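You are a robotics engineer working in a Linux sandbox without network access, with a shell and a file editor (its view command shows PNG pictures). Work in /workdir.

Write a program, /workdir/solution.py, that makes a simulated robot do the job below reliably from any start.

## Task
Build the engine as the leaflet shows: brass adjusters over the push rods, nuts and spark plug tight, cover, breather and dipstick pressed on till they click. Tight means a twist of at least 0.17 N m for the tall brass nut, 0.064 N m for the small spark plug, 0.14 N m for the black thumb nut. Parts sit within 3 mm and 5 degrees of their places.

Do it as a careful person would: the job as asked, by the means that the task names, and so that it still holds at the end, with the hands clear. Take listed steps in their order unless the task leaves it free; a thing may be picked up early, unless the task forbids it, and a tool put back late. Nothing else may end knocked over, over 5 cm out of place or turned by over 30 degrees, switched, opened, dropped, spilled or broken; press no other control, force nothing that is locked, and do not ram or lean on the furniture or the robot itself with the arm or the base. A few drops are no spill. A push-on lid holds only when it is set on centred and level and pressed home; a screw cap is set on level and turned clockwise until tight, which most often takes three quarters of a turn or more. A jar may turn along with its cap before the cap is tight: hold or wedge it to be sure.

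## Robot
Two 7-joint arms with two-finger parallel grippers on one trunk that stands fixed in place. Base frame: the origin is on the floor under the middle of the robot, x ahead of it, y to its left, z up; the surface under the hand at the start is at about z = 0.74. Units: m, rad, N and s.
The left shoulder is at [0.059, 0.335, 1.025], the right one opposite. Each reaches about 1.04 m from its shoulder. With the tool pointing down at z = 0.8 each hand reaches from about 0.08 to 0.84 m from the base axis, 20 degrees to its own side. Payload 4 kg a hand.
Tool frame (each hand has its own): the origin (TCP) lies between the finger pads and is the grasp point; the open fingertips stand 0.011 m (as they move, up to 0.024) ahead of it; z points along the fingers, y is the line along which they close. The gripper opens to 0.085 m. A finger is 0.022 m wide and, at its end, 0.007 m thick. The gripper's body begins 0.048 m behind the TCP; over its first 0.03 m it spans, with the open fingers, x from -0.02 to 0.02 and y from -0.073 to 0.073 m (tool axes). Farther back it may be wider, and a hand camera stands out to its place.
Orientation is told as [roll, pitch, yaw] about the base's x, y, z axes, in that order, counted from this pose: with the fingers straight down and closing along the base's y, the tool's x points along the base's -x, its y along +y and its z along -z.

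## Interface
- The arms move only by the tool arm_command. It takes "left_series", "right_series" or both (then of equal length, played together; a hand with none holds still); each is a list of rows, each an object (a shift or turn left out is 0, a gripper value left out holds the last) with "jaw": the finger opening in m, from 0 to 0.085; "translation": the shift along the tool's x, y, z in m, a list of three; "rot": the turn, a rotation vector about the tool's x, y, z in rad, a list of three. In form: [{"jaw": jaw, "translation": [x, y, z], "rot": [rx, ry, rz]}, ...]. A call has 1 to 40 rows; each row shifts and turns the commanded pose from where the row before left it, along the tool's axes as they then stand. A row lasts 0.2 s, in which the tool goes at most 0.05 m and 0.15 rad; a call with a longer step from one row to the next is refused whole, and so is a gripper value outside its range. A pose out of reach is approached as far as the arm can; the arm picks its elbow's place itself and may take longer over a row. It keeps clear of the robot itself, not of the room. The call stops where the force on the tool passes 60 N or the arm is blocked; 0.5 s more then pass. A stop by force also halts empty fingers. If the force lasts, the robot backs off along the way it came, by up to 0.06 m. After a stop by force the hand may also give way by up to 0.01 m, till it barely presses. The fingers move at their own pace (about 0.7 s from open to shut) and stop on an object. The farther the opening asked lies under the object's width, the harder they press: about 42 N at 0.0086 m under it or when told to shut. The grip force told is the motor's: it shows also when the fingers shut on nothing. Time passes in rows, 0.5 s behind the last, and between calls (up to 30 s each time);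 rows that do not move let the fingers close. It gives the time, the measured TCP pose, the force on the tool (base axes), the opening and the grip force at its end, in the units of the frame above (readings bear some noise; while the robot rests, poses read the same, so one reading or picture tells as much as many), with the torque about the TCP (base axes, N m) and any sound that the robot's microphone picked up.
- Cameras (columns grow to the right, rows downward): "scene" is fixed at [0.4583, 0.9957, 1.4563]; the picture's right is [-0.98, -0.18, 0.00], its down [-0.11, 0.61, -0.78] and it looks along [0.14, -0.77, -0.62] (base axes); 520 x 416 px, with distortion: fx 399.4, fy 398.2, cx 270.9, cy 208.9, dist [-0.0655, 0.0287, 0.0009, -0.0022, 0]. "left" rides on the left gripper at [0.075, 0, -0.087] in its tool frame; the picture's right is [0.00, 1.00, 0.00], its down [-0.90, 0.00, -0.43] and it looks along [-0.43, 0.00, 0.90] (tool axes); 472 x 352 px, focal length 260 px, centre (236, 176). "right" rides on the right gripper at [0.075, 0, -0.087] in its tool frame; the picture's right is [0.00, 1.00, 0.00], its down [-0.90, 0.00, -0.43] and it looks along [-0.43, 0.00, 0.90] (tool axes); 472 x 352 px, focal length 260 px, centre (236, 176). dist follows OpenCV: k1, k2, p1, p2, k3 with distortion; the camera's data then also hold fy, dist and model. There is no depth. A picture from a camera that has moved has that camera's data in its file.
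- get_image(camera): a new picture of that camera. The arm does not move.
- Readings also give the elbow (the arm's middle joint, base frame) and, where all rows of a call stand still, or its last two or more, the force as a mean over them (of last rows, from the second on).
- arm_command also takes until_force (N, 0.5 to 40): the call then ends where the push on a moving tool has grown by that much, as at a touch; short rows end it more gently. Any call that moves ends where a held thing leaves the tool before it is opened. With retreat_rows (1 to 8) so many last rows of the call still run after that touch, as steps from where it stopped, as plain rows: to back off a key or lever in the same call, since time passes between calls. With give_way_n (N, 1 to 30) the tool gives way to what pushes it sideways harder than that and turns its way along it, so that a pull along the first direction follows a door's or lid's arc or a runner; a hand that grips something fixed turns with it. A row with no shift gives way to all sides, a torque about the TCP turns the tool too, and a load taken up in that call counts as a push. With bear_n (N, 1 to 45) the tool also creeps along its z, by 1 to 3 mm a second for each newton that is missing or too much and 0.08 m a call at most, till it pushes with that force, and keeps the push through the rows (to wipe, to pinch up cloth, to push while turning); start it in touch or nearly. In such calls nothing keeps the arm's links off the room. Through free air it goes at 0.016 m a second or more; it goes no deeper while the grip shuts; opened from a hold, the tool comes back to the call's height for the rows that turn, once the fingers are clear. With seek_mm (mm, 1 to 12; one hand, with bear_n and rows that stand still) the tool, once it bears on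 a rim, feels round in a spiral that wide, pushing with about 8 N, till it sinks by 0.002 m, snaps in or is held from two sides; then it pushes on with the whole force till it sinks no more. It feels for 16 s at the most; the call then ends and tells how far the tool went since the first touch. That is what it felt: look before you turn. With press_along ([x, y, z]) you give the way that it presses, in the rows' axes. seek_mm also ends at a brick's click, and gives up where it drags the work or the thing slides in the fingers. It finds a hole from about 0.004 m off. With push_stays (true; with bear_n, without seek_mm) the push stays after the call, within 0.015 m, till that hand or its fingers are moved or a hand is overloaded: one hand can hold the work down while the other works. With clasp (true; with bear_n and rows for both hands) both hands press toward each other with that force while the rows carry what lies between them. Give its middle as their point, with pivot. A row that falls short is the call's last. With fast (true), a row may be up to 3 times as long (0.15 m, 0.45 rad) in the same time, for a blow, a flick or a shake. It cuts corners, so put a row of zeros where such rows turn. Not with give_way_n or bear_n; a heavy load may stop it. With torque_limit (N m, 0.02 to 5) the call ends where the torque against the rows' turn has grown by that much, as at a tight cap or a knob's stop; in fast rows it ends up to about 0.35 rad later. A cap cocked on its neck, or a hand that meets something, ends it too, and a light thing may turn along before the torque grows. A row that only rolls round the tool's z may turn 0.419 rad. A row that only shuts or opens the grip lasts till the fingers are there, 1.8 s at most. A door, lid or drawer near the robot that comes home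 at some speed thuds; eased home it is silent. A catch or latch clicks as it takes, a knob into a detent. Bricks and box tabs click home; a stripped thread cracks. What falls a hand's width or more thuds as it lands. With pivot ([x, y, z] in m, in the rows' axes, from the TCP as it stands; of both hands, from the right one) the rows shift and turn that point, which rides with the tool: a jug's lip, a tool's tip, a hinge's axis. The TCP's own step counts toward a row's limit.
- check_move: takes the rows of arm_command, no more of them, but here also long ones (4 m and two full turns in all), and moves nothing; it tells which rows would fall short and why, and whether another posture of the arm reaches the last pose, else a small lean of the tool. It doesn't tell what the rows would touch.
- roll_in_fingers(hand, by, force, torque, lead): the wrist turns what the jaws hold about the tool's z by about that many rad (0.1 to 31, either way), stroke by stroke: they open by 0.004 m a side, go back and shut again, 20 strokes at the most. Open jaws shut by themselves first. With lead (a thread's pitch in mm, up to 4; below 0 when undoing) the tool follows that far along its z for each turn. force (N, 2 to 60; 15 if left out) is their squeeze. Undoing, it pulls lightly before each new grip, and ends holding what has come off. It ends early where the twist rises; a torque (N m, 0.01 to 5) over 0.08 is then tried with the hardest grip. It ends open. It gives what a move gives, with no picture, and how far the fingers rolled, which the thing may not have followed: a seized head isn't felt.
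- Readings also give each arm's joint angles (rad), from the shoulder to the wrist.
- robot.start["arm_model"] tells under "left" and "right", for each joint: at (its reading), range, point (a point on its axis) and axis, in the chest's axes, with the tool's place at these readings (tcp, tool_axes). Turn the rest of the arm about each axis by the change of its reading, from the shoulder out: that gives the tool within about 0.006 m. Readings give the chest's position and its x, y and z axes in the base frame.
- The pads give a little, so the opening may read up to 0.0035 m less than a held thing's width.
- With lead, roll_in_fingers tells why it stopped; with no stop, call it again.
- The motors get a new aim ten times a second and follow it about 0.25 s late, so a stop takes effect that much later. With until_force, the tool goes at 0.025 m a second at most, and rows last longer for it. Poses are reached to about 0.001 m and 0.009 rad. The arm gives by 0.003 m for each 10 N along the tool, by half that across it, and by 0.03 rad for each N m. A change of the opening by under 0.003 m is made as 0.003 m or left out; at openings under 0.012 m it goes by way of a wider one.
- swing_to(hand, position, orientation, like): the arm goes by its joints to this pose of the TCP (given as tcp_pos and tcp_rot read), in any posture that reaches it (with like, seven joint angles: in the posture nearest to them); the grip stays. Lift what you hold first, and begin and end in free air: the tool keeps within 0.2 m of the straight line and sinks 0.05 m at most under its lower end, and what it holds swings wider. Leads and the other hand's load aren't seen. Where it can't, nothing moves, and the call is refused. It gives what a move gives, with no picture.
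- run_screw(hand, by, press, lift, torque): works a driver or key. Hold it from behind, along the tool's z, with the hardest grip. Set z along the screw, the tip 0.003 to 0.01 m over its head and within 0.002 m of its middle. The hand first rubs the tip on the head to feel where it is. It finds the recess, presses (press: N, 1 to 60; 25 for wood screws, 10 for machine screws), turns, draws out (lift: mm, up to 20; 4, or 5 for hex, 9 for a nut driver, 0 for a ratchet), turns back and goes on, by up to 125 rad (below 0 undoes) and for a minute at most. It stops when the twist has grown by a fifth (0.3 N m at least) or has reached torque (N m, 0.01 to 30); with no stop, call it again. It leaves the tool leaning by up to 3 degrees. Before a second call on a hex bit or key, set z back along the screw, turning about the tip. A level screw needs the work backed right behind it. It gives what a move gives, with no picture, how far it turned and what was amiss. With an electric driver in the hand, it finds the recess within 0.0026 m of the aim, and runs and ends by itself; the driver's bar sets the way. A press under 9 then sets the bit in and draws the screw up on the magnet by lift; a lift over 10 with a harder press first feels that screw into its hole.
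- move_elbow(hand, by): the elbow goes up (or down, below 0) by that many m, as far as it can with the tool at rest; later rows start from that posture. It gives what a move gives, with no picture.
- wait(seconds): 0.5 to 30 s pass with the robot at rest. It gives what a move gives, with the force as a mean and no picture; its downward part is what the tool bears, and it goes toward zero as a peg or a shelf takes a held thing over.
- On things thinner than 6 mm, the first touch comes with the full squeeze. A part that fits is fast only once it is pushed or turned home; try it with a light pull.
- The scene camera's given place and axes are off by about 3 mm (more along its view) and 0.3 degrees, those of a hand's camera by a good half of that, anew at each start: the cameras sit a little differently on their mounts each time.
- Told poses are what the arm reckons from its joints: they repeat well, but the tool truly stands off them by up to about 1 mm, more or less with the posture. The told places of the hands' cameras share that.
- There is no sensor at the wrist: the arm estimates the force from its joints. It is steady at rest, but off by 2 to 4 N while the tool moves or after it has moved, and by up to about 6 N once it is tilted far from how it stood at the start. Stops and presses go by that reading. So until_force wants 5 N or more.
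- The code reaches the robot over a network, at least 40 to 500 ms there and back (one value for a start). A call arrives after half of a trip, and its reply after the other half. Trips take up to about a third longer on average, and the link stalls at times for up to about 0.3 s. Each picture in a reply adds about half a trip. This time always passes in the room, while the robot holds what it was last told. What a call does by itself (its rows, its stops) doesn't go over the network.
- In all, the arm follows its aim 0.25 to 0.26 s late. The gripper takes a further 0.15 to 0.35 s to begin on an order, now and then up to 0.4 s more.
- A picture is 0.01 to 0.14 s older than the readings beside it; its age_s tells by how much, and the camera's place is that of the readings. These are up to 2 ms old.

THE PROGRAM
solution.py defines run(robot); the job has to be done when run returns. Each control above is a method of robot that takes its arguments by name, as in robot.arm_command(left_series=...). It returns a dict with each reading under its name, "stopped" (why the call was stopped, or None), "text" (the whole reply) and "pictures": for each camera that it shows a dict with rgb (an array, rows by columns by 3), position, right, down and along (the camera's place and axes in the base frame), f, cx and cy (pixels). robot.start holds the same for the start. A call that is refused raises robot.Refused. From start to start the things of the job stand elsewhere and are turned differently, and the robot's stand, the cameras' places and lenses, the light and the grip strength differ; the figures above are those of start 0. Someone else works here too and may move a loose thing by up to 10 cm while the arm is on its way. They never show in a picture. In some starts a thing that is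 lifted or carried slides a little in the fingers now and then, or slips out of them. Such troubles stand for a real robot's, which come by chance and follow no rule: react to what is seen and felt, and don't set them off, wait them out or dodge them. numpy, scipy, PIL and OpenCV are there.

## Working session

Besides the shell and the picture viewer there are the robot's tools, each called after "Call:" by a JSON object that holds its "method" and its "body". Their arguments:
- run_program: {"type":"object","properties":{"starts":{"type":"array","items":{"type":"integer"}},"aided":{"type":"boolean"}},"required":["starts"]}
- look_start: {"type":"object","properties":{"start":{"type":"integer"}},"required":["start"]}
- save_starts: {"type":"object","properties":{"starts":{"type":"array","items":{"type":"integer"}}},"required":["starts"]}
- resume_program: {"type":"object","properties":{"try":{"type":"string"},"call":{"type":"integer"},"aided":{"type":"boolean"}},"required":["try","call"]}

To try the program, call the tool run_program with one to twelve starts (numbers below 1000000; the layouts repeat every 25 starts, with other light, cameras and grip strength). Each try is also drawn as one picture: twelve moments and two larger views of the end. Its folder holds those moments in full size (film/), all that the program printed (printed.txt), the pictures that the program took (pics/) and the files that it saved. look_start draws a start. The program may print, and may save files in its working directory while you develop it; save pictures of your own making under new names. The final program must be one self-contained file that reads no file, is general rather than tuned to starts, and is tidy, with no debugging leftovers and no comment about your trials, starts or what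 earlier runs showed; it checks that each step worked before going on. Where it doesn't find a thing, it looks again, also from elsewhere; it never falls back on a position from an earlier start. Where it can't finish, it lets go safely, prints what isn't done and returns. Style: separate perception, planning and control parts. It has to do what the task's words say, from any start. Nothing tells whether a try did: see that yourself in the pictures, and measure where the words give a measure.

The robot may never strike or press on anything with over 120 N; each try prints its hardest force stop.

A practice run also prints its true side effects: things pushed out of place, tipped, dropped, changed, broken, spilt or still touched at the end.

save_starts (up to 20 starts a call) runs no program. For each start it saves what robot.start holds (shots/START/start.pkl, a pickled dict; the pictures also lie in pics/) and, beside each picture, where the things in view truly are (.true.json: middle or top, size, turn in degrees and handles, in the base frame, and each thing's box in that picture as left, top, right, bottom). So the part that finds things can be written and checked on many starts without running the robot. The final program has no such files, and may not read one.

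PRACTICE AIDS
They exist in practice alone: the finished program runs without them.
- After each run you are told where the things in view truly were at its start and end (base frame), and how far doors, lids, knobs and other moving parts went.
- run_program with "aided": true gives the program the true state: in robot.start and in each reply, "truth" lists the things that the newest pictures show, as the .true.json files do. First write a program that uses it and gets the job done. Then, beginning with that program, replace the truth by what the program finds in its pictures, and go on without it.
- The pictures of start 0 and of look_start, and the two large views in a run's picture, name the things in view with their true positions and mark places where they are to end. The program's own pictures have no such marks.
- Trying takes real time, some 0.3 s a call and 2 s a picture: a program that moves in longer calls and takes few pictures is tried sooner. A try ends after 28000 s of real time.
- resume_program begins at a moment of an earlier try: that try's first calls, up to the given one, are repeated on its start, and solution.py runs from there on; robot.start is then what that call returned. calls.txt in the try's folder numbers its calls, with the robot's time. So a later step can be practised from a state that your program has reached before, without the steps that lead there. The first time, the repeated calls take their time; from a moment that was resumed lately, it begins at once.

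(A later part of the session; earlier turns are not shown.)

```bash
cd /workdir; cat src/80_job.py
```

```text
# =============================================================================
# The job: looking, fetching, fitting and fastening, step by step.
# =============================================================================

class Fitter:
    """Builds the engine with both hands, one at a time."""

    SURVEY = {"right": ((0.44, -0.15), (0.44, -0.42), (0.72, -0.42), (0.72, -0.15)),
              "left": ((0.44, 0.3), (0.44, 0.52), (0.7, 0.52), (0.72, 0.3), (0.72, 0.08), (0.44, 0.08))}
    OUTLOOKS = ((180, 0), (90, 25), (270, 25))  # the tool's yaw and the slant of the view, in degrees
    CLOSE, NEARBY, OVERVIEW = 0.19, 0.3, 0.4  # distances to look from
    ROUNDS = 20  # at most, for one step

    def __init__(self, robot):
        self.sounds = []
        self.hands = [Hand(robot, side, self.sounds) for side in ("right", "left")]
        self.bench = Bench()
        self.router = Router(self.bench, self.hands)
        self.to_do = list(STEPS)
        self.outlooks = itertools.cycle(self.OUTLOOKS)
        self.hand, self.leg = self.hands[0], None  # the hand that moved last, and the last carry
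        self.delivered = None  # the step whose part was last let go in its place
        self.sought = Counter()  # what was still missing after the last survey
        self.screwed = Counter()  # how far each step's part has been turned

    def build(self):
        for hand in self.hands:
            with suppress(Trouble):
                hand.swing_home()
        self.get_acquainted()
        while self.to_do:
            self.fit(self.to_do[0])
            self.to_do.pop(0)

    def fit(self, step):
        """Carries out one step. Each round begins with a look at how the last one left things."""
        site = None
        for _ in range(self.ROUNDS):
            try:
                self.put_back()
                if self.delivered is step and self.is_in_place(step, site, step.shows) or (
                        not self.look_for(step.part, site) and self.is_in_place(step, site, step.shows - 0.07)):
                    return self.fasten(step)
                site = self.carry(step)
            except Trouble as trouble:
                print(f"{step.part.name}: {trouble}")
                site = site if trouble.site is None else trouble.site
        raise Trouble(f"the {step.part.name} could not be fitted")

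    def withdraw(self):
        """Puts down what is still held and takes both hands clear."""
        for action in (self.put_back, self.let_go, *(partial(self.park, hand) for hand in self.hands)):
            try:
                action()
            except Trouble as trouble:
                print(f"While withdrawing: {trouble}")

    # --- Getting about ---

    def obstacles(self):
        """The known things. A part that is unaccounted for may be standing over its seat."""
        things = self.bench.things()
        for step in self.to_do[:1] if self.leg and not self.leg.hand.load else ():
            if self.bench.missing()[step.part]:
                things.append(Thing(step.part, raised(self.bench.seat(step), step.travel + step.way_in)))
        return things

    def travel(self, hand, goal, jaw=None):
        """Takes the hand over the things to the goal, once the other is out of the way."""
        for other in self.hands:
            if other is not hand:
                self.park(other)
        self.hand = hand
        self._fly(hand, goal, jaw)

    def park(self, hand):
        if gap(hand.aim, hand.kinematics.parking)[0] > 0.05:
            self._fly(hand, hand.kinematics.parking, None)

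    def _fly(self, hand, goal, jaw):
        heights = HeightMap(self.obstacles(), TRAVEL_MARGIN, TRAVEL_FLOOR)
        points = [whole_gripper(opening)[::2] for opening in (hand.opening, jaw) if opening is not None]
        if hand.load:
            points.append(apply(hand.load.pose, some_of(hand.load.shape.skin, 600)))
        points = np.vstack(points)
        clearance = heights.clearance(hand.aim, points)[0]
        if clearance < 0:
            hand.rise(TRAVEL_MARGIN - clearance)
        for bring_into_posture in (hand.lift_elbow, hand.swing_home):
            bring_into_posture()
            way = next(filter(hand.can_follow, ways_over(hand, goal, heights, points)), None)
            if way:
                return hand.follow(way, jaw)
        hand.failures.append(goal)
        raise Trouble(f"the {hand.side} arm finds no way there")

    # --- Looking ---

    def go_and_see(self, hands, target, distance, yaw, slant, of=None):
        """Brings one of the hands to where its camera shows the target, which may be part of a thing."""
        screens = self.bench.things(without=of)
        hand, tool = viewpoint(hands, self.obstacles(), screens, target, distance, yaw, slant)
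        self.travel(hand, tool, FULLY_OPEN)
        return hand

    def survey(self):
        """Pictures of the whole bench, each time from another side. The first calibrate the cameras."""
        (yaw, slant), pictures = next(self.outlooks), []
        for hand in self.hands:
            shots, tools = [], []
            for x, y in self.SURVEY[hand.side]:
                with suppress(Trouble):
                    self.go_and_see([hand], np.array([x, y, TABLE]), self.OVERVIEW, yaw * DEG, slant * DEG)
                    shots.append(hand.shot())
                    tools.append(hand.pose)
            if shots and not hand.camera.calibrated:
                hand.camera.calibrate(shots, tools)
            pictures += [hand.camera.picture(shot, FULLY_OPEN) for shot in shots]
        return pictures

    def get_acquainted(self):
        """Finds the things, and the engine's exact place. Where that is not borne out, it begins anew."""
        bench, located = self.bench, False
        for _ in self.OUTLOOKS:
            if bench.missing():
                pictures = self.survey()
                bench.search(pictures, thorough=True)
                engine = bench.the(CRANKCASE)
                if engine and not located:
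                    located = bench.locate_engine(self.look_round(engine, apply(engine.pose, 0.1 * UP), 0.24))
                if not located:
                    bench.fixed, bench.loose = [], []
                bench.remember(pictures)
        if not located:
            raise Trouble("the crankcase is not to be seen")
        self.sought = bench.missing()

    def look_round(self, thing, target, distance):
        """Pictures of this point of the thing from three sides, as far as the arms get there."""
        pictures = []
        for yaw in (90, 180, 270):
            with suppress(Trouble):
                pictures.append(self.go_and_see(self.hands, target, distance, yaw * DEG, 30 * DEG, of=thing).picture())
        return pictures

    def look_for(self, part, site):
        """Looks for what has gone missing: round the site, and then all over the mat. The fixtures bear
        likenesses of many things, so the search is thorough only once that has failed. True if it turned up."""
        pictures = []
        self.bench.mirages.clear()
        for yaw, slant in self.OUTLOOKS if site is not None else ():
            if self.bench.missing() - self.sought:
                with suppress(Trouble):
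                    spot = np.array([*site[:2], TABLE])
                    pictures.append(self.go_and_see(self.hands, spot, self.NEARBY, yaw * DEG, slant * DEG).picture())
                    self.take_stock(pictures, Area(spot, (0.15, 0.15)))
        if self.bench.missing() - self.sought or not self.loose(part):
            self.take_stock(self.survey() + pictures, Bench.MAT, thorough=part in self.sought)
        lost, self.sought = self.bench.missing() - self.sought, self.bench.missing()
        return not lost

    def take_stock(self, pictures, area, thorough=False):
        """Forgets what the pictures no longer show, searches them for what is missing, and has a
        close look at what turns up."""
        bench = self.bench
        for thing in dict.fromkeys(thing for picture in pictures for thing in bench.in_view(picture)):
            best = View(pictures, bench.things(without=thing)).best_for(thing.shape, thing.pose).pictures
            if not bench.review(thing, best):
                bench.forget(thing)
        for _ in range(3):
            if all([bench.reconsider(thing, self.look_round(thing, thing.middle, self.CLOSE + thing.shape.radius / 2))
                    for thing in bench.search(pictures, area, thorough)]):
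                break

    def loose(self, part):
        return [thing for thing in self.bench.loose if thing.shape is part]

    def study(self, leg):
        """Takes close pictures of the leg's thing until it is clear how it lies, and corrects by them
        that thing and its neighbours."""
        thing, yaw, pictures = leg.thing, heading(leg.take.place @ leg.hold.tool), []
        distance = self.CLOSE + thing.shape.radius / 2
        least = Bench.SURE if thing.shape is PUSH_ROD else Bench.DOUBTFUL  # any bright edge resembles a rod
        for turned, slant in ((0, 15), (90, 35), (-90, 35)):
            self.go_and_see([leg.hand], thing.middle, distance, yaw + turned * DEG, slant * DEG, of=thing)
            pictures.append(leg.hand.picture())
            sighting = self.bench.review(thing, pictures, 10 * MM, either_way=True, least=least)
            self.confirm(thing, sighting)
            if sighting.lead > 0.08:
                break
        for other in self.bench.in_view(pictures[0]):
            if other is not thing and other.distance(thing.middle) < thing.shape.radius + 0.05:
                self.bench.review(other, pictures[:1])
        return pictures

    def confirm(self, thing, is_there):
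        if not is_there:
            self.bench.forget(thing)
            raise Trouble(f"the {thing.shape.name} is not where it was", thing.middle)

    # --- Carrying ---

    def carry(self, step):
        """Makes one carry toward the step's seat. Gives the place where the thing was left."""
        goal = raised(self.bench.seat(step), step.travel + step.drop)
        rough = self.choose(step.part, goal)
        thing, close_ups = rough.thing, self.study(rough)
        leg = thing.shape is step.part and self.router.leg(thing, goal) or self.router.leg_aside(thing)
        if not leg:
            raise Trouble(f"there is no room to grip the {thing.shape.name}")
        self.pick_up(leg, close_ups)
        if leg.final:
            self.insert(leg, step)
        else:
            self.set_down(leg, leg.leave)
        return leg.leave.place[:3, 3]

    def choose(self, part, goal):
        """The best leg for any part of this kind, or else one that takes it or a neighbour into the open."""
        legs = list(filter(None, (self.router.leg(thing, goal) for thing in self.loose(part))))
        if legs:
            return min(legs, key=lambda leg: leg.cost)
        for thing in self.loose(part):
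            for other in (thing, *self.router.obstacles(thing)):
                leg = self.router.leg_aside(other)
                if leg:
                    return leg
        doubted = self.loose(part)
        for thing in doubted:
            self.bench.forget(thing)
        raise Trouble(f"no {part.name} is in sight and within reach", doubted[0].middle if doubted else goal[:3, 3])

    def pick_up(self, leg, close_ups):
        hand, thing, planned = leg.hand, leg.thing, leg.thing.pose
        self.travel(hand, raised(leg.hold.entry(leg.take.place @ leg.hold.tool), APPROACH), leg.take.opening)
        picture = hand.picture()
        if thing in self.bench.in_view(picture, share=0.6):
            is_there = self.bench.review(thing, [picture], 3 * MM, least=Bench.FAINT)
            self.confirm(thing, is_there and gap(planned, thing.pose)[0] < 5 * MM)
            self.bench.refine(thing, [picture, *close_ups])
        leg.take.place = thing.pose @ inverse(planned) @ leg.take.place
        tool = leg.take.place @ leg.hold.tool
        hand.move(raised(leg.hold.entry(tool), APPROACH - 0.01))
        self.bench.forget(thing)
        self.leg, self.delivered = leg, None
        try:
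            hand.grasp(thing.shape, leg.hold, tool)
        except Trouble:
            hand.failures.append(tool)
            hand.release(leg.hold, leg.take.opening)
            raise

    def set_down(self, leg, grip):
        hand, thing = leg.hand, leg.thing
        thing.pose, tool = grip.resting, grip.place @ inverse(hand.load.pose)
        depth = RACKED[thing.shape][1] if self.bench.is_racked(thing) else 0
        self.travel(hand, raised(tool, depth + 0.04))
        if depth:
            hand.ease_in(raised(tool, depth), depth, push=3 * MM)
        else:
            hand.lower(raised(tool, -3 * MM), step=2 * MM)
        self.bench.loose.append(thing)
        hand.release(leg.hold, grip.opening)

    def put_back(self):
        """Puts down what is still in the fingers."""
        if self.leg and self.leg.hand.load:
            self.set_down(self.leg, self.router.refuge(self.leg))

    def let_go(self):
        """Lowers what is still in the fingers until it touches, and leaves it there."""
        if self.hand.load:
            self.hand.lower(at_height(self.hand.aim, TABLE), step=4 * MM)
            self.hand.release(self.leg.hold, self.leg.take.opening)

    # --- Fitting ---

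    def insert(self, leg, step):
        hand, part = leg.hand, step.part
        room = Room(self.bench.things())
        goal = raised(leg.leave.place, -step.drop)
        hover = raised(goal, max(step.way_in, -room.tight.clearance(goal, part.skin)[0]) + 12 * MM)
        self.travel(hand, hover @ inverse(hand.load.pose))
        for _ in range(3):
            picture = self.check_load(leg)
            distance, angle = gap(hand.pose @ hand.load.pose, hover)
            if distance < 3 * MM and angle < 3 * DEG:
                break
            hand.move(hover @ inverse(hand.load.pose))
        drop = np.clip(MM - room.headroom(goal @ inverse(hand.load.pose), leg.hold.width), 0, step.drop)
        held = Thing(part, picture.gripper.pose @ hand.load.pose)
        tool = self.bench.drift(step.host, picture, [held]) @ goal @ inverse(hand.load.pose)
        self.sounds.clear()
        self.screwed[step] = 0
        mouth = raised(tool, step.way_in)
        if step.shallow:
            mouth = hand.gauge(mouth)
        if not hand.ease_in(mouth, step.way_in - drop, push=0 if drop else 3 * MM):
            hand.failures.append(tool)
            raise Trouble(f"the {part.name} finds no way in")
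        self.delivered = step
        hand.release(leg.hold, leg.leave.opening)

    def check_load(self, leg):
        """Takes a picture and learns from it how the load now sits in the fingers."""
        hand = leg.hand
        picture = hand.picture()
        sighting = sight_load(picture, hand.load)
        if sighting.edges < 0.15 or abs(hand.opening - leg.hold.width) > 2.5 * MM:
            hand.failures.append(leg.take.place @ leg.hold.tool)
            raise Trouble(f"the {hand.load.shape.name} does not sit in the fingers as it should")
        hand.load.pose = sighting.pose
        return picture

    def is_in_place(self, step, site, least):
        """Whether a part that was let go at the site shows, with at least this score, on its seat or
        on its thread or catch. The hand looks from where it is, and at need from elsewhere."""
        part, seat, pictures = step.part, self.bench.seat(step), []
        if site is None or not self.bench.missing()[part] or math.dist(site[:2], seat[:2, 3]) > part.radius + 0.02:
            return False
        places = [raised(seat, height) for height in {0, step.travel / 2, step.travel}]
        top = apply(seat, UP * part.hull[:, 2].max())
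        for turned in (0, 120, 120, 120):
            if turned:
                self.go_and_see(self.hands, top, self.CLOSE, heading(self.hand.aim) + turned * DEG, 25 * DEG)
            picture = self.hand.picture()
            if picture.shows(top[None]).all():
                picture.stand_at(inverse(self.bench.drift(step.host, picture, [Thing(part, seat)])) @ picture.camera)
                pictures.append(picture)
                sighting = self.bench.sight_at(part, places, pictures)
                distance, angle = min(gap(sighting.pose, place) for place in places)
                if sighting.score > least and sighting.colours > 0.6 and distance < 4 * MM and angle < 5 * DEG:
                    return True
        return False

    # --- Fastening ---

    def fasten(self, step):
        seat = self.bench.seat(step)
        if step.torque:
            self.screw_on(step, seat)
        elif step.travel:
            self.press_on(step, seat)
        self.bench.fixed.append(Thing(step.part, seat))

    def come_over(self, hand, tool, opening, thing, host):
        """Brings the hand over its pose at the thing, and gives that pose as a picture corrects it."""
        self.travel(hand, raised(tool, SHORT_APPROACH), opening)
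        tool = pose(apply(self.bench.drift(host, hand.picture(), [thing]), tool[:3, 3]), tool[:3, :3])
        hand.move(raised(tool, SHORT_APPROACH - 5 * MM))
        return tool

    def screw_on(self, step, seat):
        def travel_left():
            return max(step.travel - self.screwed[step] * THREAD_PITCH / (2 * math.pi), 0)
        thing = Thing(step.part, raised(seat, travel_left()))
        hand, tool, opening = screwing_grip(thing, seat, Room(self.bench.things()), self.hands)
        hand.lower(self.come_over(hand, tool, opening, thing, step.host), step=2.5 * MM)
        turned, tight = hand.screw(step.torque)
        self.screwed[step] += turned
        hand.rise(SHORT_APPROACH)
        if not tight or travel_left() > 2 * MM:
            raise Trouble(f"the {step.part.name} did not go tight on its seat", seat[:3, 3])

    def press_on(self, step, seat):
        if not self.hand.heard_click():
            thing = Thing(step.part, raised(seat, step.travel))
            hand, tool = pressing_pose(thing, Room(self.bench.things()), self.hands)
            hand.lower(raised(self.come_over(hand, tool, 0.0, thing, step.host), -6 * MM))
            hand.press()
        if not self.hand.heard_click():
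            raise Trouble(f"the {step.part.name} did not click", seat[:3, 3])


def run(robot):
    fitter = Fitter(robot)
    try:
        fitter.build()
    except Exception as trouble:  # whatever ends the work, the hands still have to let go and get clear
        print(f"Stopped: {trouble}. Not done: {', '.join(step.part.name for step in fitter.to_do)}.")
    fitter.withdraw()
```

```bash
cd /workdir; cat src/55_planning.py
```

```text
# --- Room for the gripper ---

@lru_cache(maxsize=None)
def gripper_points(opening_mm):
    """Points over the pads, and over the rest of the gripper; its back is left out."""
    def spread(solids, spacing):
        samples = [solid.face_samples(spacing * MM) for solid in solids]
        return np.vstack([points[normals[:, 2] > -0.5] for points, normals in samples])
    pads = [solid for solid in fingers(opening_mm).solids if solid.corners[:, 2].max() > 0]
    links = [solid for solid in fingers(opening_mm).solids if solid not in pads]
    return spread(pads, 3), np.vstack([spread(links, 7), spread(HAND_BODY, 12)])


def whole_gripper(opening):
    return np.vstack(gripper_points(round(opening / MM)))


class Room:
    """Grades the room that the gripper has between things: 0 none, 1 tight, 2 fair, 3 ample."""

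    PLAYS = np.array([0, 5, 9, 14]) * MM
    COSTS = np.array([math.inf, 2.5, 0.7, 0])
    ARM_RADIUS = 0.05

    def __init__(self, things):
        self.tight, self.fair, self.ample = (HeightMap(things, margin * MM) for margin in (1, 4, 8))
        self.for_arm = HeightMap(things, self.ARM_RADIUS)

    def _points(self, width):
        """The gripper as it is just before it closes on this width, but reaching as deep as after."""
        opening = width + self.PLAYS[1]
        return [points + UP * (fingertip(width) - fingertip(opening))
                for points in gripper_points(round(opening / MM))]

    def grades(self, tools, width):
        pads, rest = self._points(width)
        grades = np.zeros(len(tools), int)
        for grade, (for_pads, for_rest, headroom) in enumerate(
                ((self.tight, self.fair, 3), (self.fair, self.ample, 3), (self.ample, self.ample, 12))):
            for heights, points, least in ((for_pads, pads, 0.4), (for_rest, rest, headroom)):
                left = np.flatnonzero(grades == grade)
                grades[left[heights.clearance(tools[left], points) < least * MM]] -= 10
            grades[grades == grade] += 1
        return grades % 10

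    def arm_costs(self, hand, tools):
        """Infinite where the forearm would touch something, and dear where it comes close."""
        points = hand.kinematics.forearms(tools)
        clearance = (points[..., 2] - self.for_arm.under(points)).min(1) - self.ARM_RADIUS
        return np.where(clearance > 0, 2.0 * (clearance < 0.02), math.inf)

    def headroom(self, tool, width):
        """How far the gripper can go down from this pose."""
        pads, rest = self._points(width)
        return min(self.tight.clearance(tool, pads)[0], self.fair.clearance(tool, rest)[0] - 2 * MM)


# --- Which hand takes a part how, and where to ---

APPROACH, SHORT_APPROACH = 0.07, 0.035  # the straight way down to a part, and back up


@dataclass
class Grip:
    """A part's pose, the same turned by its symmetry to suit a hold, and the opening to come and go with."""
    resting: np.ndarray
    place: np.ndarray
    opening: float


@dataclass
class Leg:
    """One carry of a thing, to its seat if final, or else to a spot on the mat."""
    thing: Thing
    hand: "Hand"
    hold: Hold
    take: Grip
    leave: Grip
    final: bool
    cost: float


class Grips:
    """The best grip on a part at each of some poses, for each hand and each of the holds."""

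    def __init__(self, part, holds, places, room, hands, tilt_cost=0.5):
        self.holds, self.hold_costs = holds, np.array([hold.cost for hold in holds])
        self.places = np.array(places)[:, None] @ part.symmetries
        tools = self.places[:, :, None] @ np.array([hold.tool for hold in self.holds])
        usable = (np.abs(tools[..., 2, 1]) < 0.22) & (tools[..., 2, 2] < 0.05)
        costs = np.full((len(hands), *usable.shape), math.inf)
        for hand, table in zip(hands, costs):
            table[usable] = (hand_costs(hand, tools[usable]) + room.arm_costs(hand, tools[usable])
                             + tilt_cost * tilt_costs(tools[usable]))
        widths = np.broadcast_to([hold.width for hold in self.holds], usable.shape)
        self.grades = np.zeros(usable.shape, int)
        for width in {hold.width for hold in self.holds}:
            chosen = np.isfinite(costs).any(0) & (widths == width)
            self.grades[chosen] = room.grades(tools[chosen], width)
        costs = np.moveaxis(costs + Room.COSTS[self.grades], 0, 2)
        self.turns, self.costs = costs.argmin(1), costs.min(1)

    def grip(self, place, hand, hold):
        best = self.turns[place, hand, hold]
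        play = min(Room.PLAYS[self.grades[place, best, hold]], self.holds[hold].play)
        return Grip(self.places[place, 0], self.places[place, best], self.holds[hold].width + play)


def tilt_costs(tools):
    """Steep fingers are better, and so is a steep view."""
    fingers_tilt = np.arccos(np.clip(-tools[:, 2, 2], -1, 1))
    camera_tilt = np.arccos(np.clip(-tools[:, 2, :3] @ CAMERA_MOUNT[:3, 2], -1, 1))
    return (fingers_tilt / (40 * DEG)) ** 2 + (camera_tilt / (60 * DEG)) ** 2


def hand_costs(hand, tools, approach=APPROACH):
    """What it costs the hand to come down to each pose: strain, turning, and earlier failures there."""
    ease = np.minimum(hand.kinematics.ease(tools), hand.kinematics.ease(raised(tools, approach)))
    costs = np.where(ease > 0.05, 3 * (1 - ease) ** 2, math.inf) + 0.1 * angles_to(tools, hand.aim)
    for failed in hand.failures:
        near = np.linalg.norm(tools[:, :3, 3] - failed[:3, 3], axis=1) < 0.03
        costs += 2 * (near & (angles_to(tools, failed) < 0.4))
    return costs


def angles_to(frames, other):
    return np.arccos(np.clip((np.sum(frames[:, :3, :3] * other[:3, :3], (1, 2)) - 1) / 2, -1, 1))


def free_spots(things, count=3):
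    """Clear places on the mat, apart from each other, that both arms can get to."""
    handy = np.array([0.44, 0.0, TABLE])
    spots = handy + grid((0.12, 0.34), 0.02)
    room = np.min([thing.distance(spots + UP * 5 * MM) for thing in things], 0)
    worth = np.minimum(room, 0.09) - 0.1 * np.linalg.norm(spots - handy, axis=1)
    chosen = []
    for _ in range(count):
        chosen.append(spots[worth.argmax()])
        worth[np.linalg.norm(spots - chosen[-1], axis=1) < 0.12] = -1
    return chosen


def rough_holds(thing):
    """Holds across the thing as it lies, from any side, good enough for shifting it."""
    points, found = apply(thing.pose, thing.shape.skin) - thing.middle, []
    for yaw in np.arange(24) * 15:
        along, across = (points @ turn(z=yaw * DEG)[:3, :2]).T
        low, high = np.percentile(across[np.abs(along) < 12 * MM], (0, 100))
        width = 3 * math.ceil((high - low) / (3 * MM))
        centre = apply(turn(z=yaw * DEG), [0, (low + high) / 2, 0]) + thing.middle
        for pitch, lift in itertools.product(either_way(0, 15, 30, 45), (1.5, 7.5)):
            depth = (-points[:, 2].min() / MM - lift - 11 * abs(math.sin(pitch * DEG))) / math.cos(pitch * DEG)
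            if depth > -2 and width < 78:
                hold, = holds(centre / MM, width, ((0, min(depth, 10)),), (yaw,), (pitch,))
                found.append(Hold(inverse(thing.pose) @ hold.tool, apply(inverse(thing.pose), centre),
                                  hold.width, hold.play, 0.1 * lift, rough=True))
    return found


class Router:
    """Plans how a part gets to its seat: in one carry, or with new grips at spots on the mat."""

    REGRIP = 2.5

    def __init__(self, bench, hands):
        self.bench, self.hands = bench, hands

    def leg(self, thing, goal):
        """The first leg of the cheapest way for the thing to the goal, or None."""
        part, things = thing.shape, self.bench.things(without=thing)
        room = self._room(part, things)
        at_home = any(gap(home, thing.pose)[0] < 0.012 for home in self._homes(part))
        taking = Grips(part, HOLDS[part], [thing.pose], room if at_home else Room(things), self.hands)
        if np.isinf(taking.costs.min()):
            return None
        seating = Grips(part, HOLDS[part], [goal], room, self.hands, tilt_cost=1.0)
        seating.costs[..., [hold.rough for hold in HOLDS[part]]] = math.inf
        direct = self._cheapest(thing, taking, seating, final=True)
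        if direct and direct.cost < taking.costs.min() + seating.costs.min() + self.REGRIP:
            return direct
        resting = Grips(part, HOLDS[part], self._places(part, part.rests_from(thing.pose), things), room, self.hands)
        onward = seating.costs[0]
        for _ in range(3):
            remaining = (resting.costs + resting.hold_costs + onward).min((1, 2)) + self.REGRIP
            onward = np.minimum(onward, (resting.costs + remaining[:, None, None]).min(0))
        indirect = self._cheapest(thing, taking, resting, remaining[:, None, None])
        return min(filter(None, (direct, indirect)), key=lambda leg: leg.cost, default=None)

    def leg_aside(self, thing):
        """A leg that takes the thing, lying as it does, to a clear spot, or None."""
        part, room = thing.shape, Room(self.bench.things(without=thing))
        places = self._places(part, [nearest_attitude(part.rests, thing.pose)], self.bench.things())
        for choice in filter(None, (HOLDS[part], rough_holds(thing))) if part not in GASKETS else ():
            leg = self._cheapest(thing, Grips(part, choice, [thing.pose], room, self.hands),
                                 Grips(part, choice, places, room, self.hands))
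            if leg:
                return leg
        return None

    def refuge(self, leg):
        """Where to leave a thing that cannot go on: at a clear spot, or else where it came from."""
        part, things = leg.thing.shape, self.bench.things()
        places = self._places(part, [nearest_attitude(part.rests, leg.take.resting)], things)
        grips = Grips(part, [leg.hold], places, self._room(part, things), [leg.hand])
        if np.isinf(grips.costs.min()):
            return leg.take
        return grips.grip(grips.costs.argmin(), 0, 0)

    def obstacles(self, thing):
        """The loose things that keep the gripper from its best grip on the thing, the worst first."""
        grips = Grips(thing.shape, HOLDS[thing.shape], [thing.pose], Room(self.bench.fixed), self.hands)
        _, hand, hold = np.unravel_index((grips.costs + grips.hold_costs).argmin(), grips.costs.shape)
        grip = grips.grip(0, hand, hold)
        gripper = apply(grip.place @ grips.holds[hold].tool, whole_gripper(grip.opening))
        gaps = {other: other.distance(gripper).min() for other in self.bench.loose if other is not thing}
        return sorted((other for other in gaps if gaps[other] < 0.015), key=gaps.get)

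    def _homes(self, part):
        """Where a gasket lay at first. Its rest, which it mostly hides, is known to leave room there."""
        return [thing.pose for thing in self.bench.at_first.things if thing.shape is part and part in GASKETS]

    @staticmethod
    def _room(part, things):
        return Room([thing for thing in things if part not in GASKETS or thing.shape is not GASKET_REST])

    def _places(self, part, rests, things):
        return self._homes(part) + [shift(*spot) @ turn(z=yaw) @ rest for spot in free_spots(things) for rest in rests
                                    for yaw in np.arange(12 if part.can_turn(rest) else 1) * math.pi / 6]

    def _cheapest(self, thing, taking, leaving, remaining=0.0, final=False):
        costs = taking.costs + taking.hold_costs + leaving.costs + remaining
        place, hand, hold = np.unravel_index(costs.argmin(), costs.shape)
        if np.isinf(costs.min()):
            return None
        return Leg(thing, self.hands[hand], taking.holds[hold], taking.grip(0, hand, hold),
                   leaving.grip(place, hand, hold), final, costs.min())


def upright_tools(point):
    """Poses with the fingers straight down at this point, all round."""
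    return np.array([tool_pose(point, yaw) for yaw in np.arange(24) * math.pi / 12])


def screwing_grip(thing, seat, room, hands):
    """A hand, a pose and an opening for turning the thing, with room all round down to its seat."""
    options = []
    for hold in filter(lambda hold: np.allclose(hold.tool[:2, 2:], 0), HOLDS[thing.shape]):
        tools = upright_tools(thing.pose[:3, 3] + hold.tool[:3, 3])
        lowest = raised(tools, seat[2, 3] - thing.pose[2, 3] - 1.5 * MM)
        crowding = 5 * np.mean(room.grades(lowest, hold.width + 7 * MM) == 0)
        for hand in hands:
            costs = hand_costs(hand, tools, SHORT_APPROACH) + 0.5 * np.abs(hand.kinematics.solve(tools)[0][:, 6])
            options.append((costs.min() + hold.cost + 4 * crowding, hand, tools[costs.argmin()], hold.width + 10 * MM))
    return best_option(options, f"turn the {thing.shape.name}")


def pressing_pose(thing, room, hands):
    """A hand and a pose with its closed fingertips on the middle of the thing's top."""
    top = thing.pose[:3, 3] + UP * thing.shape.hull[:, 2].max()
    tools = upright_tools(top + UP * fingertip(0))
    crowding = Room.COSTS[room.grades(raised(tools, -5 * MM), 0)]
    costs = [hand_costs(hand, tools, SHORT_APPROACH) + crowding for hand in hands]
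    return best_option([(cost.min(), hand, tools[cost.argmin()]) for hand, cost in zip(hands, costs)],
                       f"press on the {thing.shape.name}")


def best_option(options, purpose):
    cost, *choice = min(options, key=lambda option: option[0])
    if np.isinf(cost):
        raise Trouble(f"no hand has room to {purpose}")
    return choice


# --- Where to look from, and how to get there ---

TRAVEL_FLOOR, TRAVEL_MARGIN = TABLE + 0.06, 0.015


def viewpoint(hands, things, screens, target, distance, yaw, slant):
    """A hand and a pose, clear of the things, that show the target past the screens: from about
    this far, with about this yaw of the tool and this angle of the view from the vertical."""
    wishes = np.array(list(itertools.product(np.arange(-12, 12) * 15 * DEG, np.array([-30, -15, 0, 15, 30, 45]) * DEG,
                                             (1, 1.25, 1.5))))
    tools = []
    for turned, slanted, stretch in wishes:
        facing = tool_pose((0, 0, 0), yaw + turned, 25 * DEG - slanted)
        tools.append(shift(*target - apply(facing @ CAMERA_MOUNT, [0, 0, distance * stretch])) @ facing)
    tools = np.array(tools)
    costs = 0.6 * np.abs(wishes[:, 0]) + 3 * np.abs(wishes[:, 1] - slant) + 3 * (wishes[:, 2] - 1)
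    heights = HeightMap(things, TRAVEL_MARGIN)
    costs[heights.clearance(tools, whole_gripper(FULLY_OPEN)[::3]) < TRAVEL_MARGIN] = math.inf
    eyes = (tools @ CAMERA_MOUNT)[:, :3, 3]
    hidden = np.zeros(len(eyes), bool)
    for screen in filter(lambda screen: screen.distance(target) > MM, screens):
        hidden |= screen.hides(eyes, target)
    costs += 5 * hidden
    totals = [costs + hand_costs(hand, tools, approach=0) for hand in hands]
    return best_option([(total.min(), hand, tools[total.argmin()]) for hand, total in zip(hands, totals)], "look")


def taut(heights):
    """The lowest line over the heights that nowhere sags."""
    corners = []
    for k, height in enumerate(heights):
        while len(corners) > 1 and np.interp(corners[-1], (corners[-2], k),
                                             (heights[corners[-2]], height)) >= heights[corners[-1]]:
            corners.pop()
        corners.append(k)
    return np.interp(np.arange(len(heights)), corners, heights[corners])


def ways_over(hand, goal, heights, points):
    """Ways that take these points of the tool's frame up, over the heights and down to the goal:
    first those that come easily to the arm, the plainest of them first."""
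    direct = hand.kinematics.way(hand.aim, hand.joints[6], [goal], 0.03)
    halfway = direct[len(direct) // 2]
    detours = [pose(frame[:3, 3] + share * (hand.kinematics.handy - frame[:3, 3]) * [1, 1, 0], frame[:3, :3])
               for share in (0.4, 1) for frame in (halfway, hand.aim, goal)]
    upright, awkward = [straightened(hand.aim), straightened(goal)], []
    for stops in ([], *([detour] for detour in detours), upright):
        targets = [*stops, goal]
        poses = np.array([hand.aim] + hand.kinematics.way(hand.aim, hand.joints[6], targets, 0.03))
        lifts = ndimage.maximum_filter1d(np.maximum(TRAVEL_MARGIN - heights.clearance(poses, points), 0), 3)
        poses[:, 2, 3] = taut(poses[:, 2, 3] + lifts)
        corners = [hand.aim, *poses, goal]
        way = [step for start, end in zip(corners, corners[1:]) for step in glide(start, end)]
        ease = hand.kinematics.ease(poses, roll_matters=False).min()
        if ease > 0:
            yield way
        else:
            awkward.append((ease, way))
    yield from (way for _, way in sorted(awkward, key=lambda pair: -pair[0]))


# --- Where to feel for a hole ---

class HoleHunt:
    """The chances of where a hole is, near the tool pose centre, as taps keep missing it."""

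    CAPTURE, CHAMFER = 0.55 * MM, 1.4 * MM

    def __init__(self, centre):
        across = unit(centre[:3, 1] * [1, 1, 0])
        offsets = grid((4 * MM, 4 * MM), 0.1 * MM)
        self.spots = (centre[:3, 3] + offsets @ np.array([across, np.cross(UP, across), UP]))[:, :2]
        self.beside = (centre[:3, 3] + 4 * MM * across)[:2]
        spread = np.sum((offsets[:, :2] / (0.7 * MM, 0.9 * MM)) ** 2, 1)
        self.chances = (1 + spread / 4) ** -3

    def miss(self, spot, depth):
        """A tap came to stand this deep under the rim; it sinks a little where the hole is near."""
        distances = np.linalg.norm(self.spots - spot, axis=1)
        if depth > -MM:
            self.chances *= 1 - 0.85 * np.exp(-(distances / self.CAPTURE) ** 4)
        if depth > self.CHAMFER / 2:
            self.chances *= 0.3 + np.exp(-(distances / (self.CAPTURE + self.CHAMFER)) ** 4)

    def next_try(self):
        side = round(math.sqrt(len(self.chances)))
        return self.spots[ndimage.gaussian_filter(self.chances.reshape(side, side), 5).argmax()]
```

```bash
cd /workdir; cat src/35_steps.py; sed -n 1,80p src/30_parts.py; cat src/25_gripper.py
```

```text
# --- How each part can be held, and the steps of the leaflet ---

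@dataclass(eq=False)
class Hold:
    """The tool's pose and the pinched point in a part's frame, and the opening on it; the jaws
    may open wider by play. A rough hold is good only for shifting the part. In a grazing one
    the fingertips have to touch what the part lies on. The fingers may have to reach in along
    their length for the last bit of the way."""
    tool: np.ndarray
    point: np.ndarray
    width: float
    play: float
    cost: float
    rough: bool = False
    grazing: bool = False
    reach_in: float = 0.0

    def entry(self, tool):
        """Where the way straight down ends, on the way to this pose of the tool."""
        return tool @ shift(z=-self.reach_in)


def holds(point, width, bites, yaws=(0,), pitches=(0,), play=14, cost=0.0, **traits):
    """Holds about a point of a part, in mm and degrees. Each bite tells how far that point
    lies aside of the pads' middle and how far behind their tips."""
    deepest = max(depth for _, depth in bites)
    return [Hold(tool_pose(np.array(point) * MM, yaw * DEG, pitch * DEG)
                 @ shift(aside * MM, 0, depth * MM - fingertip(width * MM)),
                 np.array(point) * MM, width * MM, play * MM, cost + 0.06 * abs(aside) + 0.2 * (deepest - depth),
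                 **traits)
            for aside, depth in bites for yaw in yaws for pitch in pitches]


def either_way(*angles):
    return sorted({sign * angle for angle in angles for sign in (1, -1)})


def corner_holds(webs, z, pitch, cost, **traits):
    """Rough holds with the corners of the pads, down to z, on webs of a plate."""
    return [hold for x, y, width, yaw in webs
            for hold in holds((x, y, z), width, ((math.copysign(11, pitch), 0),), (yaw, yaw - 180), (pitch,),
                              cost=cost + width / 40, rough=True, **traits)]


BITES = ((0, 7), (5, 7), (-5, 7), (0, 4), (6, 2.5), (-6, 2.5))
SLANTS = either_way(0, 15, 30, 45, 60, 75, 90)
ANY_SLANT = SLANTS + either_way(105, 120, 135)
# The webs of a plate as x, y, width and yaw: beside its window, and between its bore and its edges.
WEBS = ((-55.6, 0, 8.9, 90), (-27.7, 0, 14, 90), (33.3, 0, 25.3, 90), (0, 36.3, 31.3, 0), (0, -36.3, 31.3, 0))
# A gasket is held between its window and its edge. Off a bare top, only the pads' corners can pinch it.
GASKET_HOLDS = (
    holds((-55.6, 0, 0), 8.9, ((0, 5.5),), (90, -90), play=6)
    + holds((-55.6, 0, 0), 8.9, ((5, 5.5), (-5, 5.5)), (90, -90), play=6, cost=0.7)
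    + corner_holds(WEBS, 0.6, 48, 3, play=6, grazing=True) + corner_holds(WEBS, 0.6, 38, 5, play=6, grazing=True))
HOLDS = {
    FOLLOWER: holds((0, 0, 23), 11.8, BITES, pitches=SLANTS),
    BASE_GASKET: GASKET_HOLDS,
    BARREL: (holds((-26.5, 0, 45), 14.9, ((0, 7),), either_way(90), play=6)
             + corner_holds(WEBS[2:], 47, 45, 2, reach_in=0.04) + corner_holds(WEBS[2:], 47, -45, 2, reach_in=0.04)),
    HEAD_GASKET: GASKET_HOLDS,
    HEAD: (holds((-8, 0, 27), 47.9, ((0, 0),), (0, 180))
           + holds((-8, 0, 29), 47.9, ((0, 0),), (0, 180), (12, -12), cost=2)),
    NUT: (holds((0, 0, 24), 22.1, BITES, pitches=ANY_SLANT)
          + holds((0, 0, 19.5), 22.1, ((0, 2),), pitches=(135, -135), cost=2)),
    SPARK_PLUG: holds((0, 0, 48), 11.9, BITES, pitches=SLANTS),
    PUSH_ROD: (holds((0, 0, 84), 5.9, ((0, 7),), pitches=(0, -15, -30, -45))
               + holds((0, 0, 84), 5.9, ((0, 7),), pitches=(15,), cost=1)
               + holds((0, 0, 78), 5.9, ((0, 2.2),), pitches=(90, -90), cost=1, grazing=True)),
    ROCKER: (holds((0, 0, 26), 28.4, ((0, 7), (0, 4), (7, 6), (-7, 6)), (0, 180), SLANTS)
             + holds((0, 0, 8), 13.2, ((0, 4),), (0, 180), (180,), cost=1, rough=True)
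             + holds((0, 0, 8), 16.2, ((0, 4),), either_way(90), either_way(135), cost=1, rough=True)
             + holds((0, 0, 21), 49, ((0, 5),), either_way(90), either_way(30, 45, 75), cost=3, rough=True)),
    THUMB_NUT: (holds((0, 0, 10), 21.5, BITES, pitches=SLANTS)
                + holds((0, 0, 5), 21.5, ((0, 1),), pitches=(135, -135), cost=1)),
    COVER: (holds((0, 0, 34), 47.9, ((0, 10), (0, 5)), pitches=either_way(0, 15, 30, 45))
            + holds((0, 0, 22), 47.9, ((0, 3),), pitches=either_way(45, 90, 135), cost=1)
            + holds((0, 0, 22), 71.2, ((0, 3),), (90,), either_way(0, 45, 90, 135), play=12, cost=2)),
    DIPSTICK: holds((0, 0, 55), 19.3, BITES, pitches=SLANTS + either_way(105, 120)),
    BREATHER: holds((0, 0, 22), 28.4, BITES, pitches=ANY_SLANT),
}


class Step:
    """One part to fit. Heights are those of its foot in the engine's frame, in mm.

    The way in begins at the mouth; where it is shallow, the mouth's height is felt first. A light
    push takes the part down to rest, or else to its seat; from rest it is screwed on with the
    torque, or pressed on. It may fall the last drop mm by itself. The host is the thing to aim by.
    A sighting of the fitted part has at least the score shows.
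    """

    def __init__(self, part, at, seat, mouth, host, rest=None, drop=0, torque=None, shallow=False, shows=0.5):
        self.part, self.host, self.torque, self.shallow, self.shows = part, host, torque, shallow, shows
        self.seat = shift(*np.array([*at, seat]) * MM)
        self.travel = 0.0 if rest is None else (rest - seat) * MM
        self.way_in, self.drop = (mouth - seat) * MM - self.travel, drop * MM


THREAD_PITCH = 1 * MM
STEPS = [
    *[Step(FOLLOWER, (-43, y), 63, 80, CRANKCASE, drop=8, shallow=True) for y in VALVE_LINES],
    Step(BASE_GASKET, (0, 0), 80, 177, CRANKCASE, drop=22),
    Step(BARREL, (0, 0), 81.5, 177, CRANKCASE),
    Step(HEAD_GASKET, (0, 0), 137.5, 177, CRANKCASE, drop=10),
    Step(HEAD, (0, 0), 139, 177, CRANKCASE),
    *[Step(NUT, STUDS[k], 165, 177, CRANKCASE, rest=171, torque=0.28, shallow=True) for k in (0, 3, 1, 2)],
    Step(SPARK_PLUG, PLUG_HOLE, 154, 165, HEAD, rest=159, torque=0.12, shallow=True),
    *[Step(PUSH_ROD, (-43, y), 91, 165, HEAD, drop=40, shows=0.35) for y in VALVE_LINES],
    Step(ROCKER, ROCKER_STUD, 165, 208, HEAD, drop=8),
    Step(THUMB_NUT, ROCKER_STUD, 197, 208, HEAD, rest=203, torque=0.25, shallow=True),
    Step(COVER, ROCKER_STUD, 173, 181, HEAD, rest=175.5),
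    Step(DIPSTICK, OIL_TUBE, 50, 59.2, CRANKCASE, rest=52.5),
    Step(BREATHER, NIPPLE, 69.7, 80, CRANKCASE, rest=71.3, shallow=True),
]
KIT = Counter(step.part for step in STEPS)


# --- The kit. A part's frame has its origin under the middle of its bore or axis, and lies
# --- parallel to the engine's once the part is fitted: z up, the push rods toward -x.

TABLE = 0.74
STUDS = [(x, y) for x in (30, -30) for y in (40, -40)]
VALVE_LINES = (10.5, -10.5)
ROCKER_STUD, PLUG_HOLE, OIL_TUBE, NIPPLE = (-22, 0), (30, 0), (-32, -108), (30, -108)


ROUND = 24  # the symmetry of a round part
UPRIGHT, LYING, UPSIDE_DOWN = np.eye(4), turn(y=-math.pi / 2), turn(x=math.pi)
ON_ANY_SIDE = (UPRIGHT, LYING, turn(y=math.pi / 2), turn(x=math.pi / 2), turn(x=-math.pi / 2), UPSIDE_DOWN)


class Part(Shape):
    """A named shape. symmetry counts the turns about z that leave it as it was; a reversible one
    is the same end for end. attitudes are the ways that it can lie, the usual one first.
    Lying, it may also tip by some angle onto its foot."""

    def __init__(self, name, *solids, spacing=1.2, symmetry=1, reversible=False, attitudes=(UPRIGHT,), tips=0.0):
        super().__init__(*solids, spacing=spacing)
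        self.name, self.symmetry, self.reversible = name, symmetry, reversible
        self.rests = [self._resting(attitude) for attitude in attitudes]
        self.lying = [self._resting(turn(y=angle) @ LYING) for angle in (0, tips)] if tips else []
        ends = (UPRIGHT, shift(z=2 * self.middle[2]) @ UPSIDE_DOWN)[:1 + reversible]
        self.symmetries = np.array([end @ turn(z=2 * math.pi * k / symmetry) for end in ends for k in range(symmetry)])

    def _resting(self, attitude):
        return shift(*-apply(attitude, self.middle)[:2], -apply(attitude, self.hull)[:, 2].min()) @ attitude

    def rests_from(self, place):
        """How it may be set down, coming from this pose: as usual, or at least about as upright."""
        return self.rests[:1] + [rest for rest in self.rests[1:] if rest[2, 2] > place[2, 2] - 0.3]

    def can_turn(self, place):
        """Whether a turn about the vertical makes a difference to it at this pose."""
        return self.symmetry != ROUND or abs(place[2, 2]) < 0.9

    def look_alikes(self, place):
        """The poses in which it looks much the same as at this one: turned about the vertical, or tipped."""
        leans, angles = [place], np.arange(4 // self.symmetry) * math.pi / 2
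        if self.symmetry == ROUND:
            angles = (0, math.pi) if self.can_turn(place) and not self.reversible else (0,)
        if self.lying and self.can_turn(place):
            leans = [place @ inverse(nearest_attitude(self.lying, place)) @ rest for rest in self.lying]
        return [spun(lean, angle, apply(lean, self.middle)) for lean in leans for angle in angles]

    def seen_from_above(self, rest):
        """Coloured points on it and their colours, and points just outside its outline."""
        points, colours = self.visible_patches(rest, 10 * UP, most=40)
        edges = apply(rest, self.visible_edges(10 * rest[2, :3])[0])
        outline = cv2.convexHull(edges[:, :2].astype(np.float32))[:, 0]
        halo, tangents = along_outline(outline, 0.04)
        heights = edges[np.linalg.norm(edges[:, :2] - halo[:, None], axis=2).argmin(1), 2]
        halo = lifted(halo, heights) + np.cross(lifted(tangents), UP) * min(4 * MM + 0.1 * self.radius, 0.015)
        return points, colours, halo


def nearest_attitude(rests, place):
    """The one of the rests in which the same side is up as at this pose."""
    return max(rests, key=lambda rest: rest[2, :3] @ place[2, :3])


def flange(zs, **looks):
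    return Solid((-60, 46), (-52, 52), zs, 8, **looks)


def cut_outs(z, **looks):
    """The bore, the push rods' window and the holes for the studs."""
    return [hole(41.3, z, **looks), Solid((-51.3, -34.7), (-18.2, 18.2), (z, z), 3, edges="t", **looks),
            *[hole(6.5, z, x, y, **looks) for x, y in STUDS]]


def plate(name, height, colour, *marks, **traits):
    return Part(name, flange((0, height), colour=colour, edges="t"), *cut_outs(height), *marks, spacing=2.5, **traits)


def walls(xs, ys, zs, thickness):


# --- The gripper, in the tool's frame ---

ALONG_Y = turn(x=math.pi / 2)  # for solids that lie on their side: their z runs along -y
BOTH_FINGERS = (np.eye(4), turn(z=math.pi))
FULLY_OPEN = 0.085
CAMERA_MOUNT = shift(0.075, 0, -0.087) @ turn(y=-25.49 * DEG) @ turn(z=math.pi / 2)
OPEN_PADS = Shape(*[solid for finger in BOTH_FINGERS for solid in (
    Solid((-10.9, 10.9), (-35, 10.5), (42.7, 44.2), 2.5, frame=finger @ ALONG_Y),
    Solid((-10.9, 10.9), (-35, 10.5), (44.2, 49.5), 2.5, frame=finger @ ALONG_Y, edges="ts"),
    Solid((-14, 14), (-60, -24.5), (42, 72), frame=finger @ ALONG_Y, edges=""))], spacing=1.0)
HAND_BODY = [Solid((-20, 20), (-40, 40), (-80, -49)), Solid((-32, 32), (-40, 40), (-105, -75), 12),
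             rod(80, (-180, -100)), rod(96, (-350, -180)), Solid((-57, -30), (-22, 22), (-127, -87)),
             Solid((35, 99), (-18, 18), (-121, -86)), Solid((35, 83), (-51, 51), (-179, -139))]


def fingertip(opening):
    """How far the fingertips stand ahead of the TCP; they advance on an arc as they close."""
    return math.sqrt(0.0575 ** 2 - (opening / 2 - 0.0056) ** 2) - 0.0335


def link(start, end, half_width, finger):
    """A bar of the finger's linkage between two joints, given as (y, z) in mm."""
    run = np.subtract(end, start)
    frame = finger @ shift(0, *np.array(start) * MM) @ turn(x=-math.atan2(*run))
    return Solid((-half_width, half_width), (-6.5, 6.5), (-6, np.linalg.norm(run) + 6), frame=frame)


@lru_cache(maxsize=None)
def fingers(opening_mm):
    """Both fingers with their links at this opening."""
    inside, tip = opening_mm / 2, fingertip(opening_mm * MM) / MM
    bend = 0.8 * (1 - opening_mm / 85)
    inner, outer = (inside + 7.5, tip - 45), (inside + 25.5, tip - 51)
    knuckle = (30.6 + 31.7 * math.cos(bend - 0.12), -84 + 31.7 * math.sin(bend - 0.12))
    return Shape(*[solid for finger in BOTH_FINGERS for solid in (
        Solid((-11, 11), (inside, inside + 7), (tip - 38, tip), frame=finger),
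        Solid((-8, 8), (inside + 7, inside + 13), (tip - 40, tip - 7), frame=finger),
        link((13, -78), inner, 20, finger), link(inner, outer, 14, finger),
        link(outer, knuckle, 14, finger), link((30.6, -84), knuckle, 12, finger))])
```

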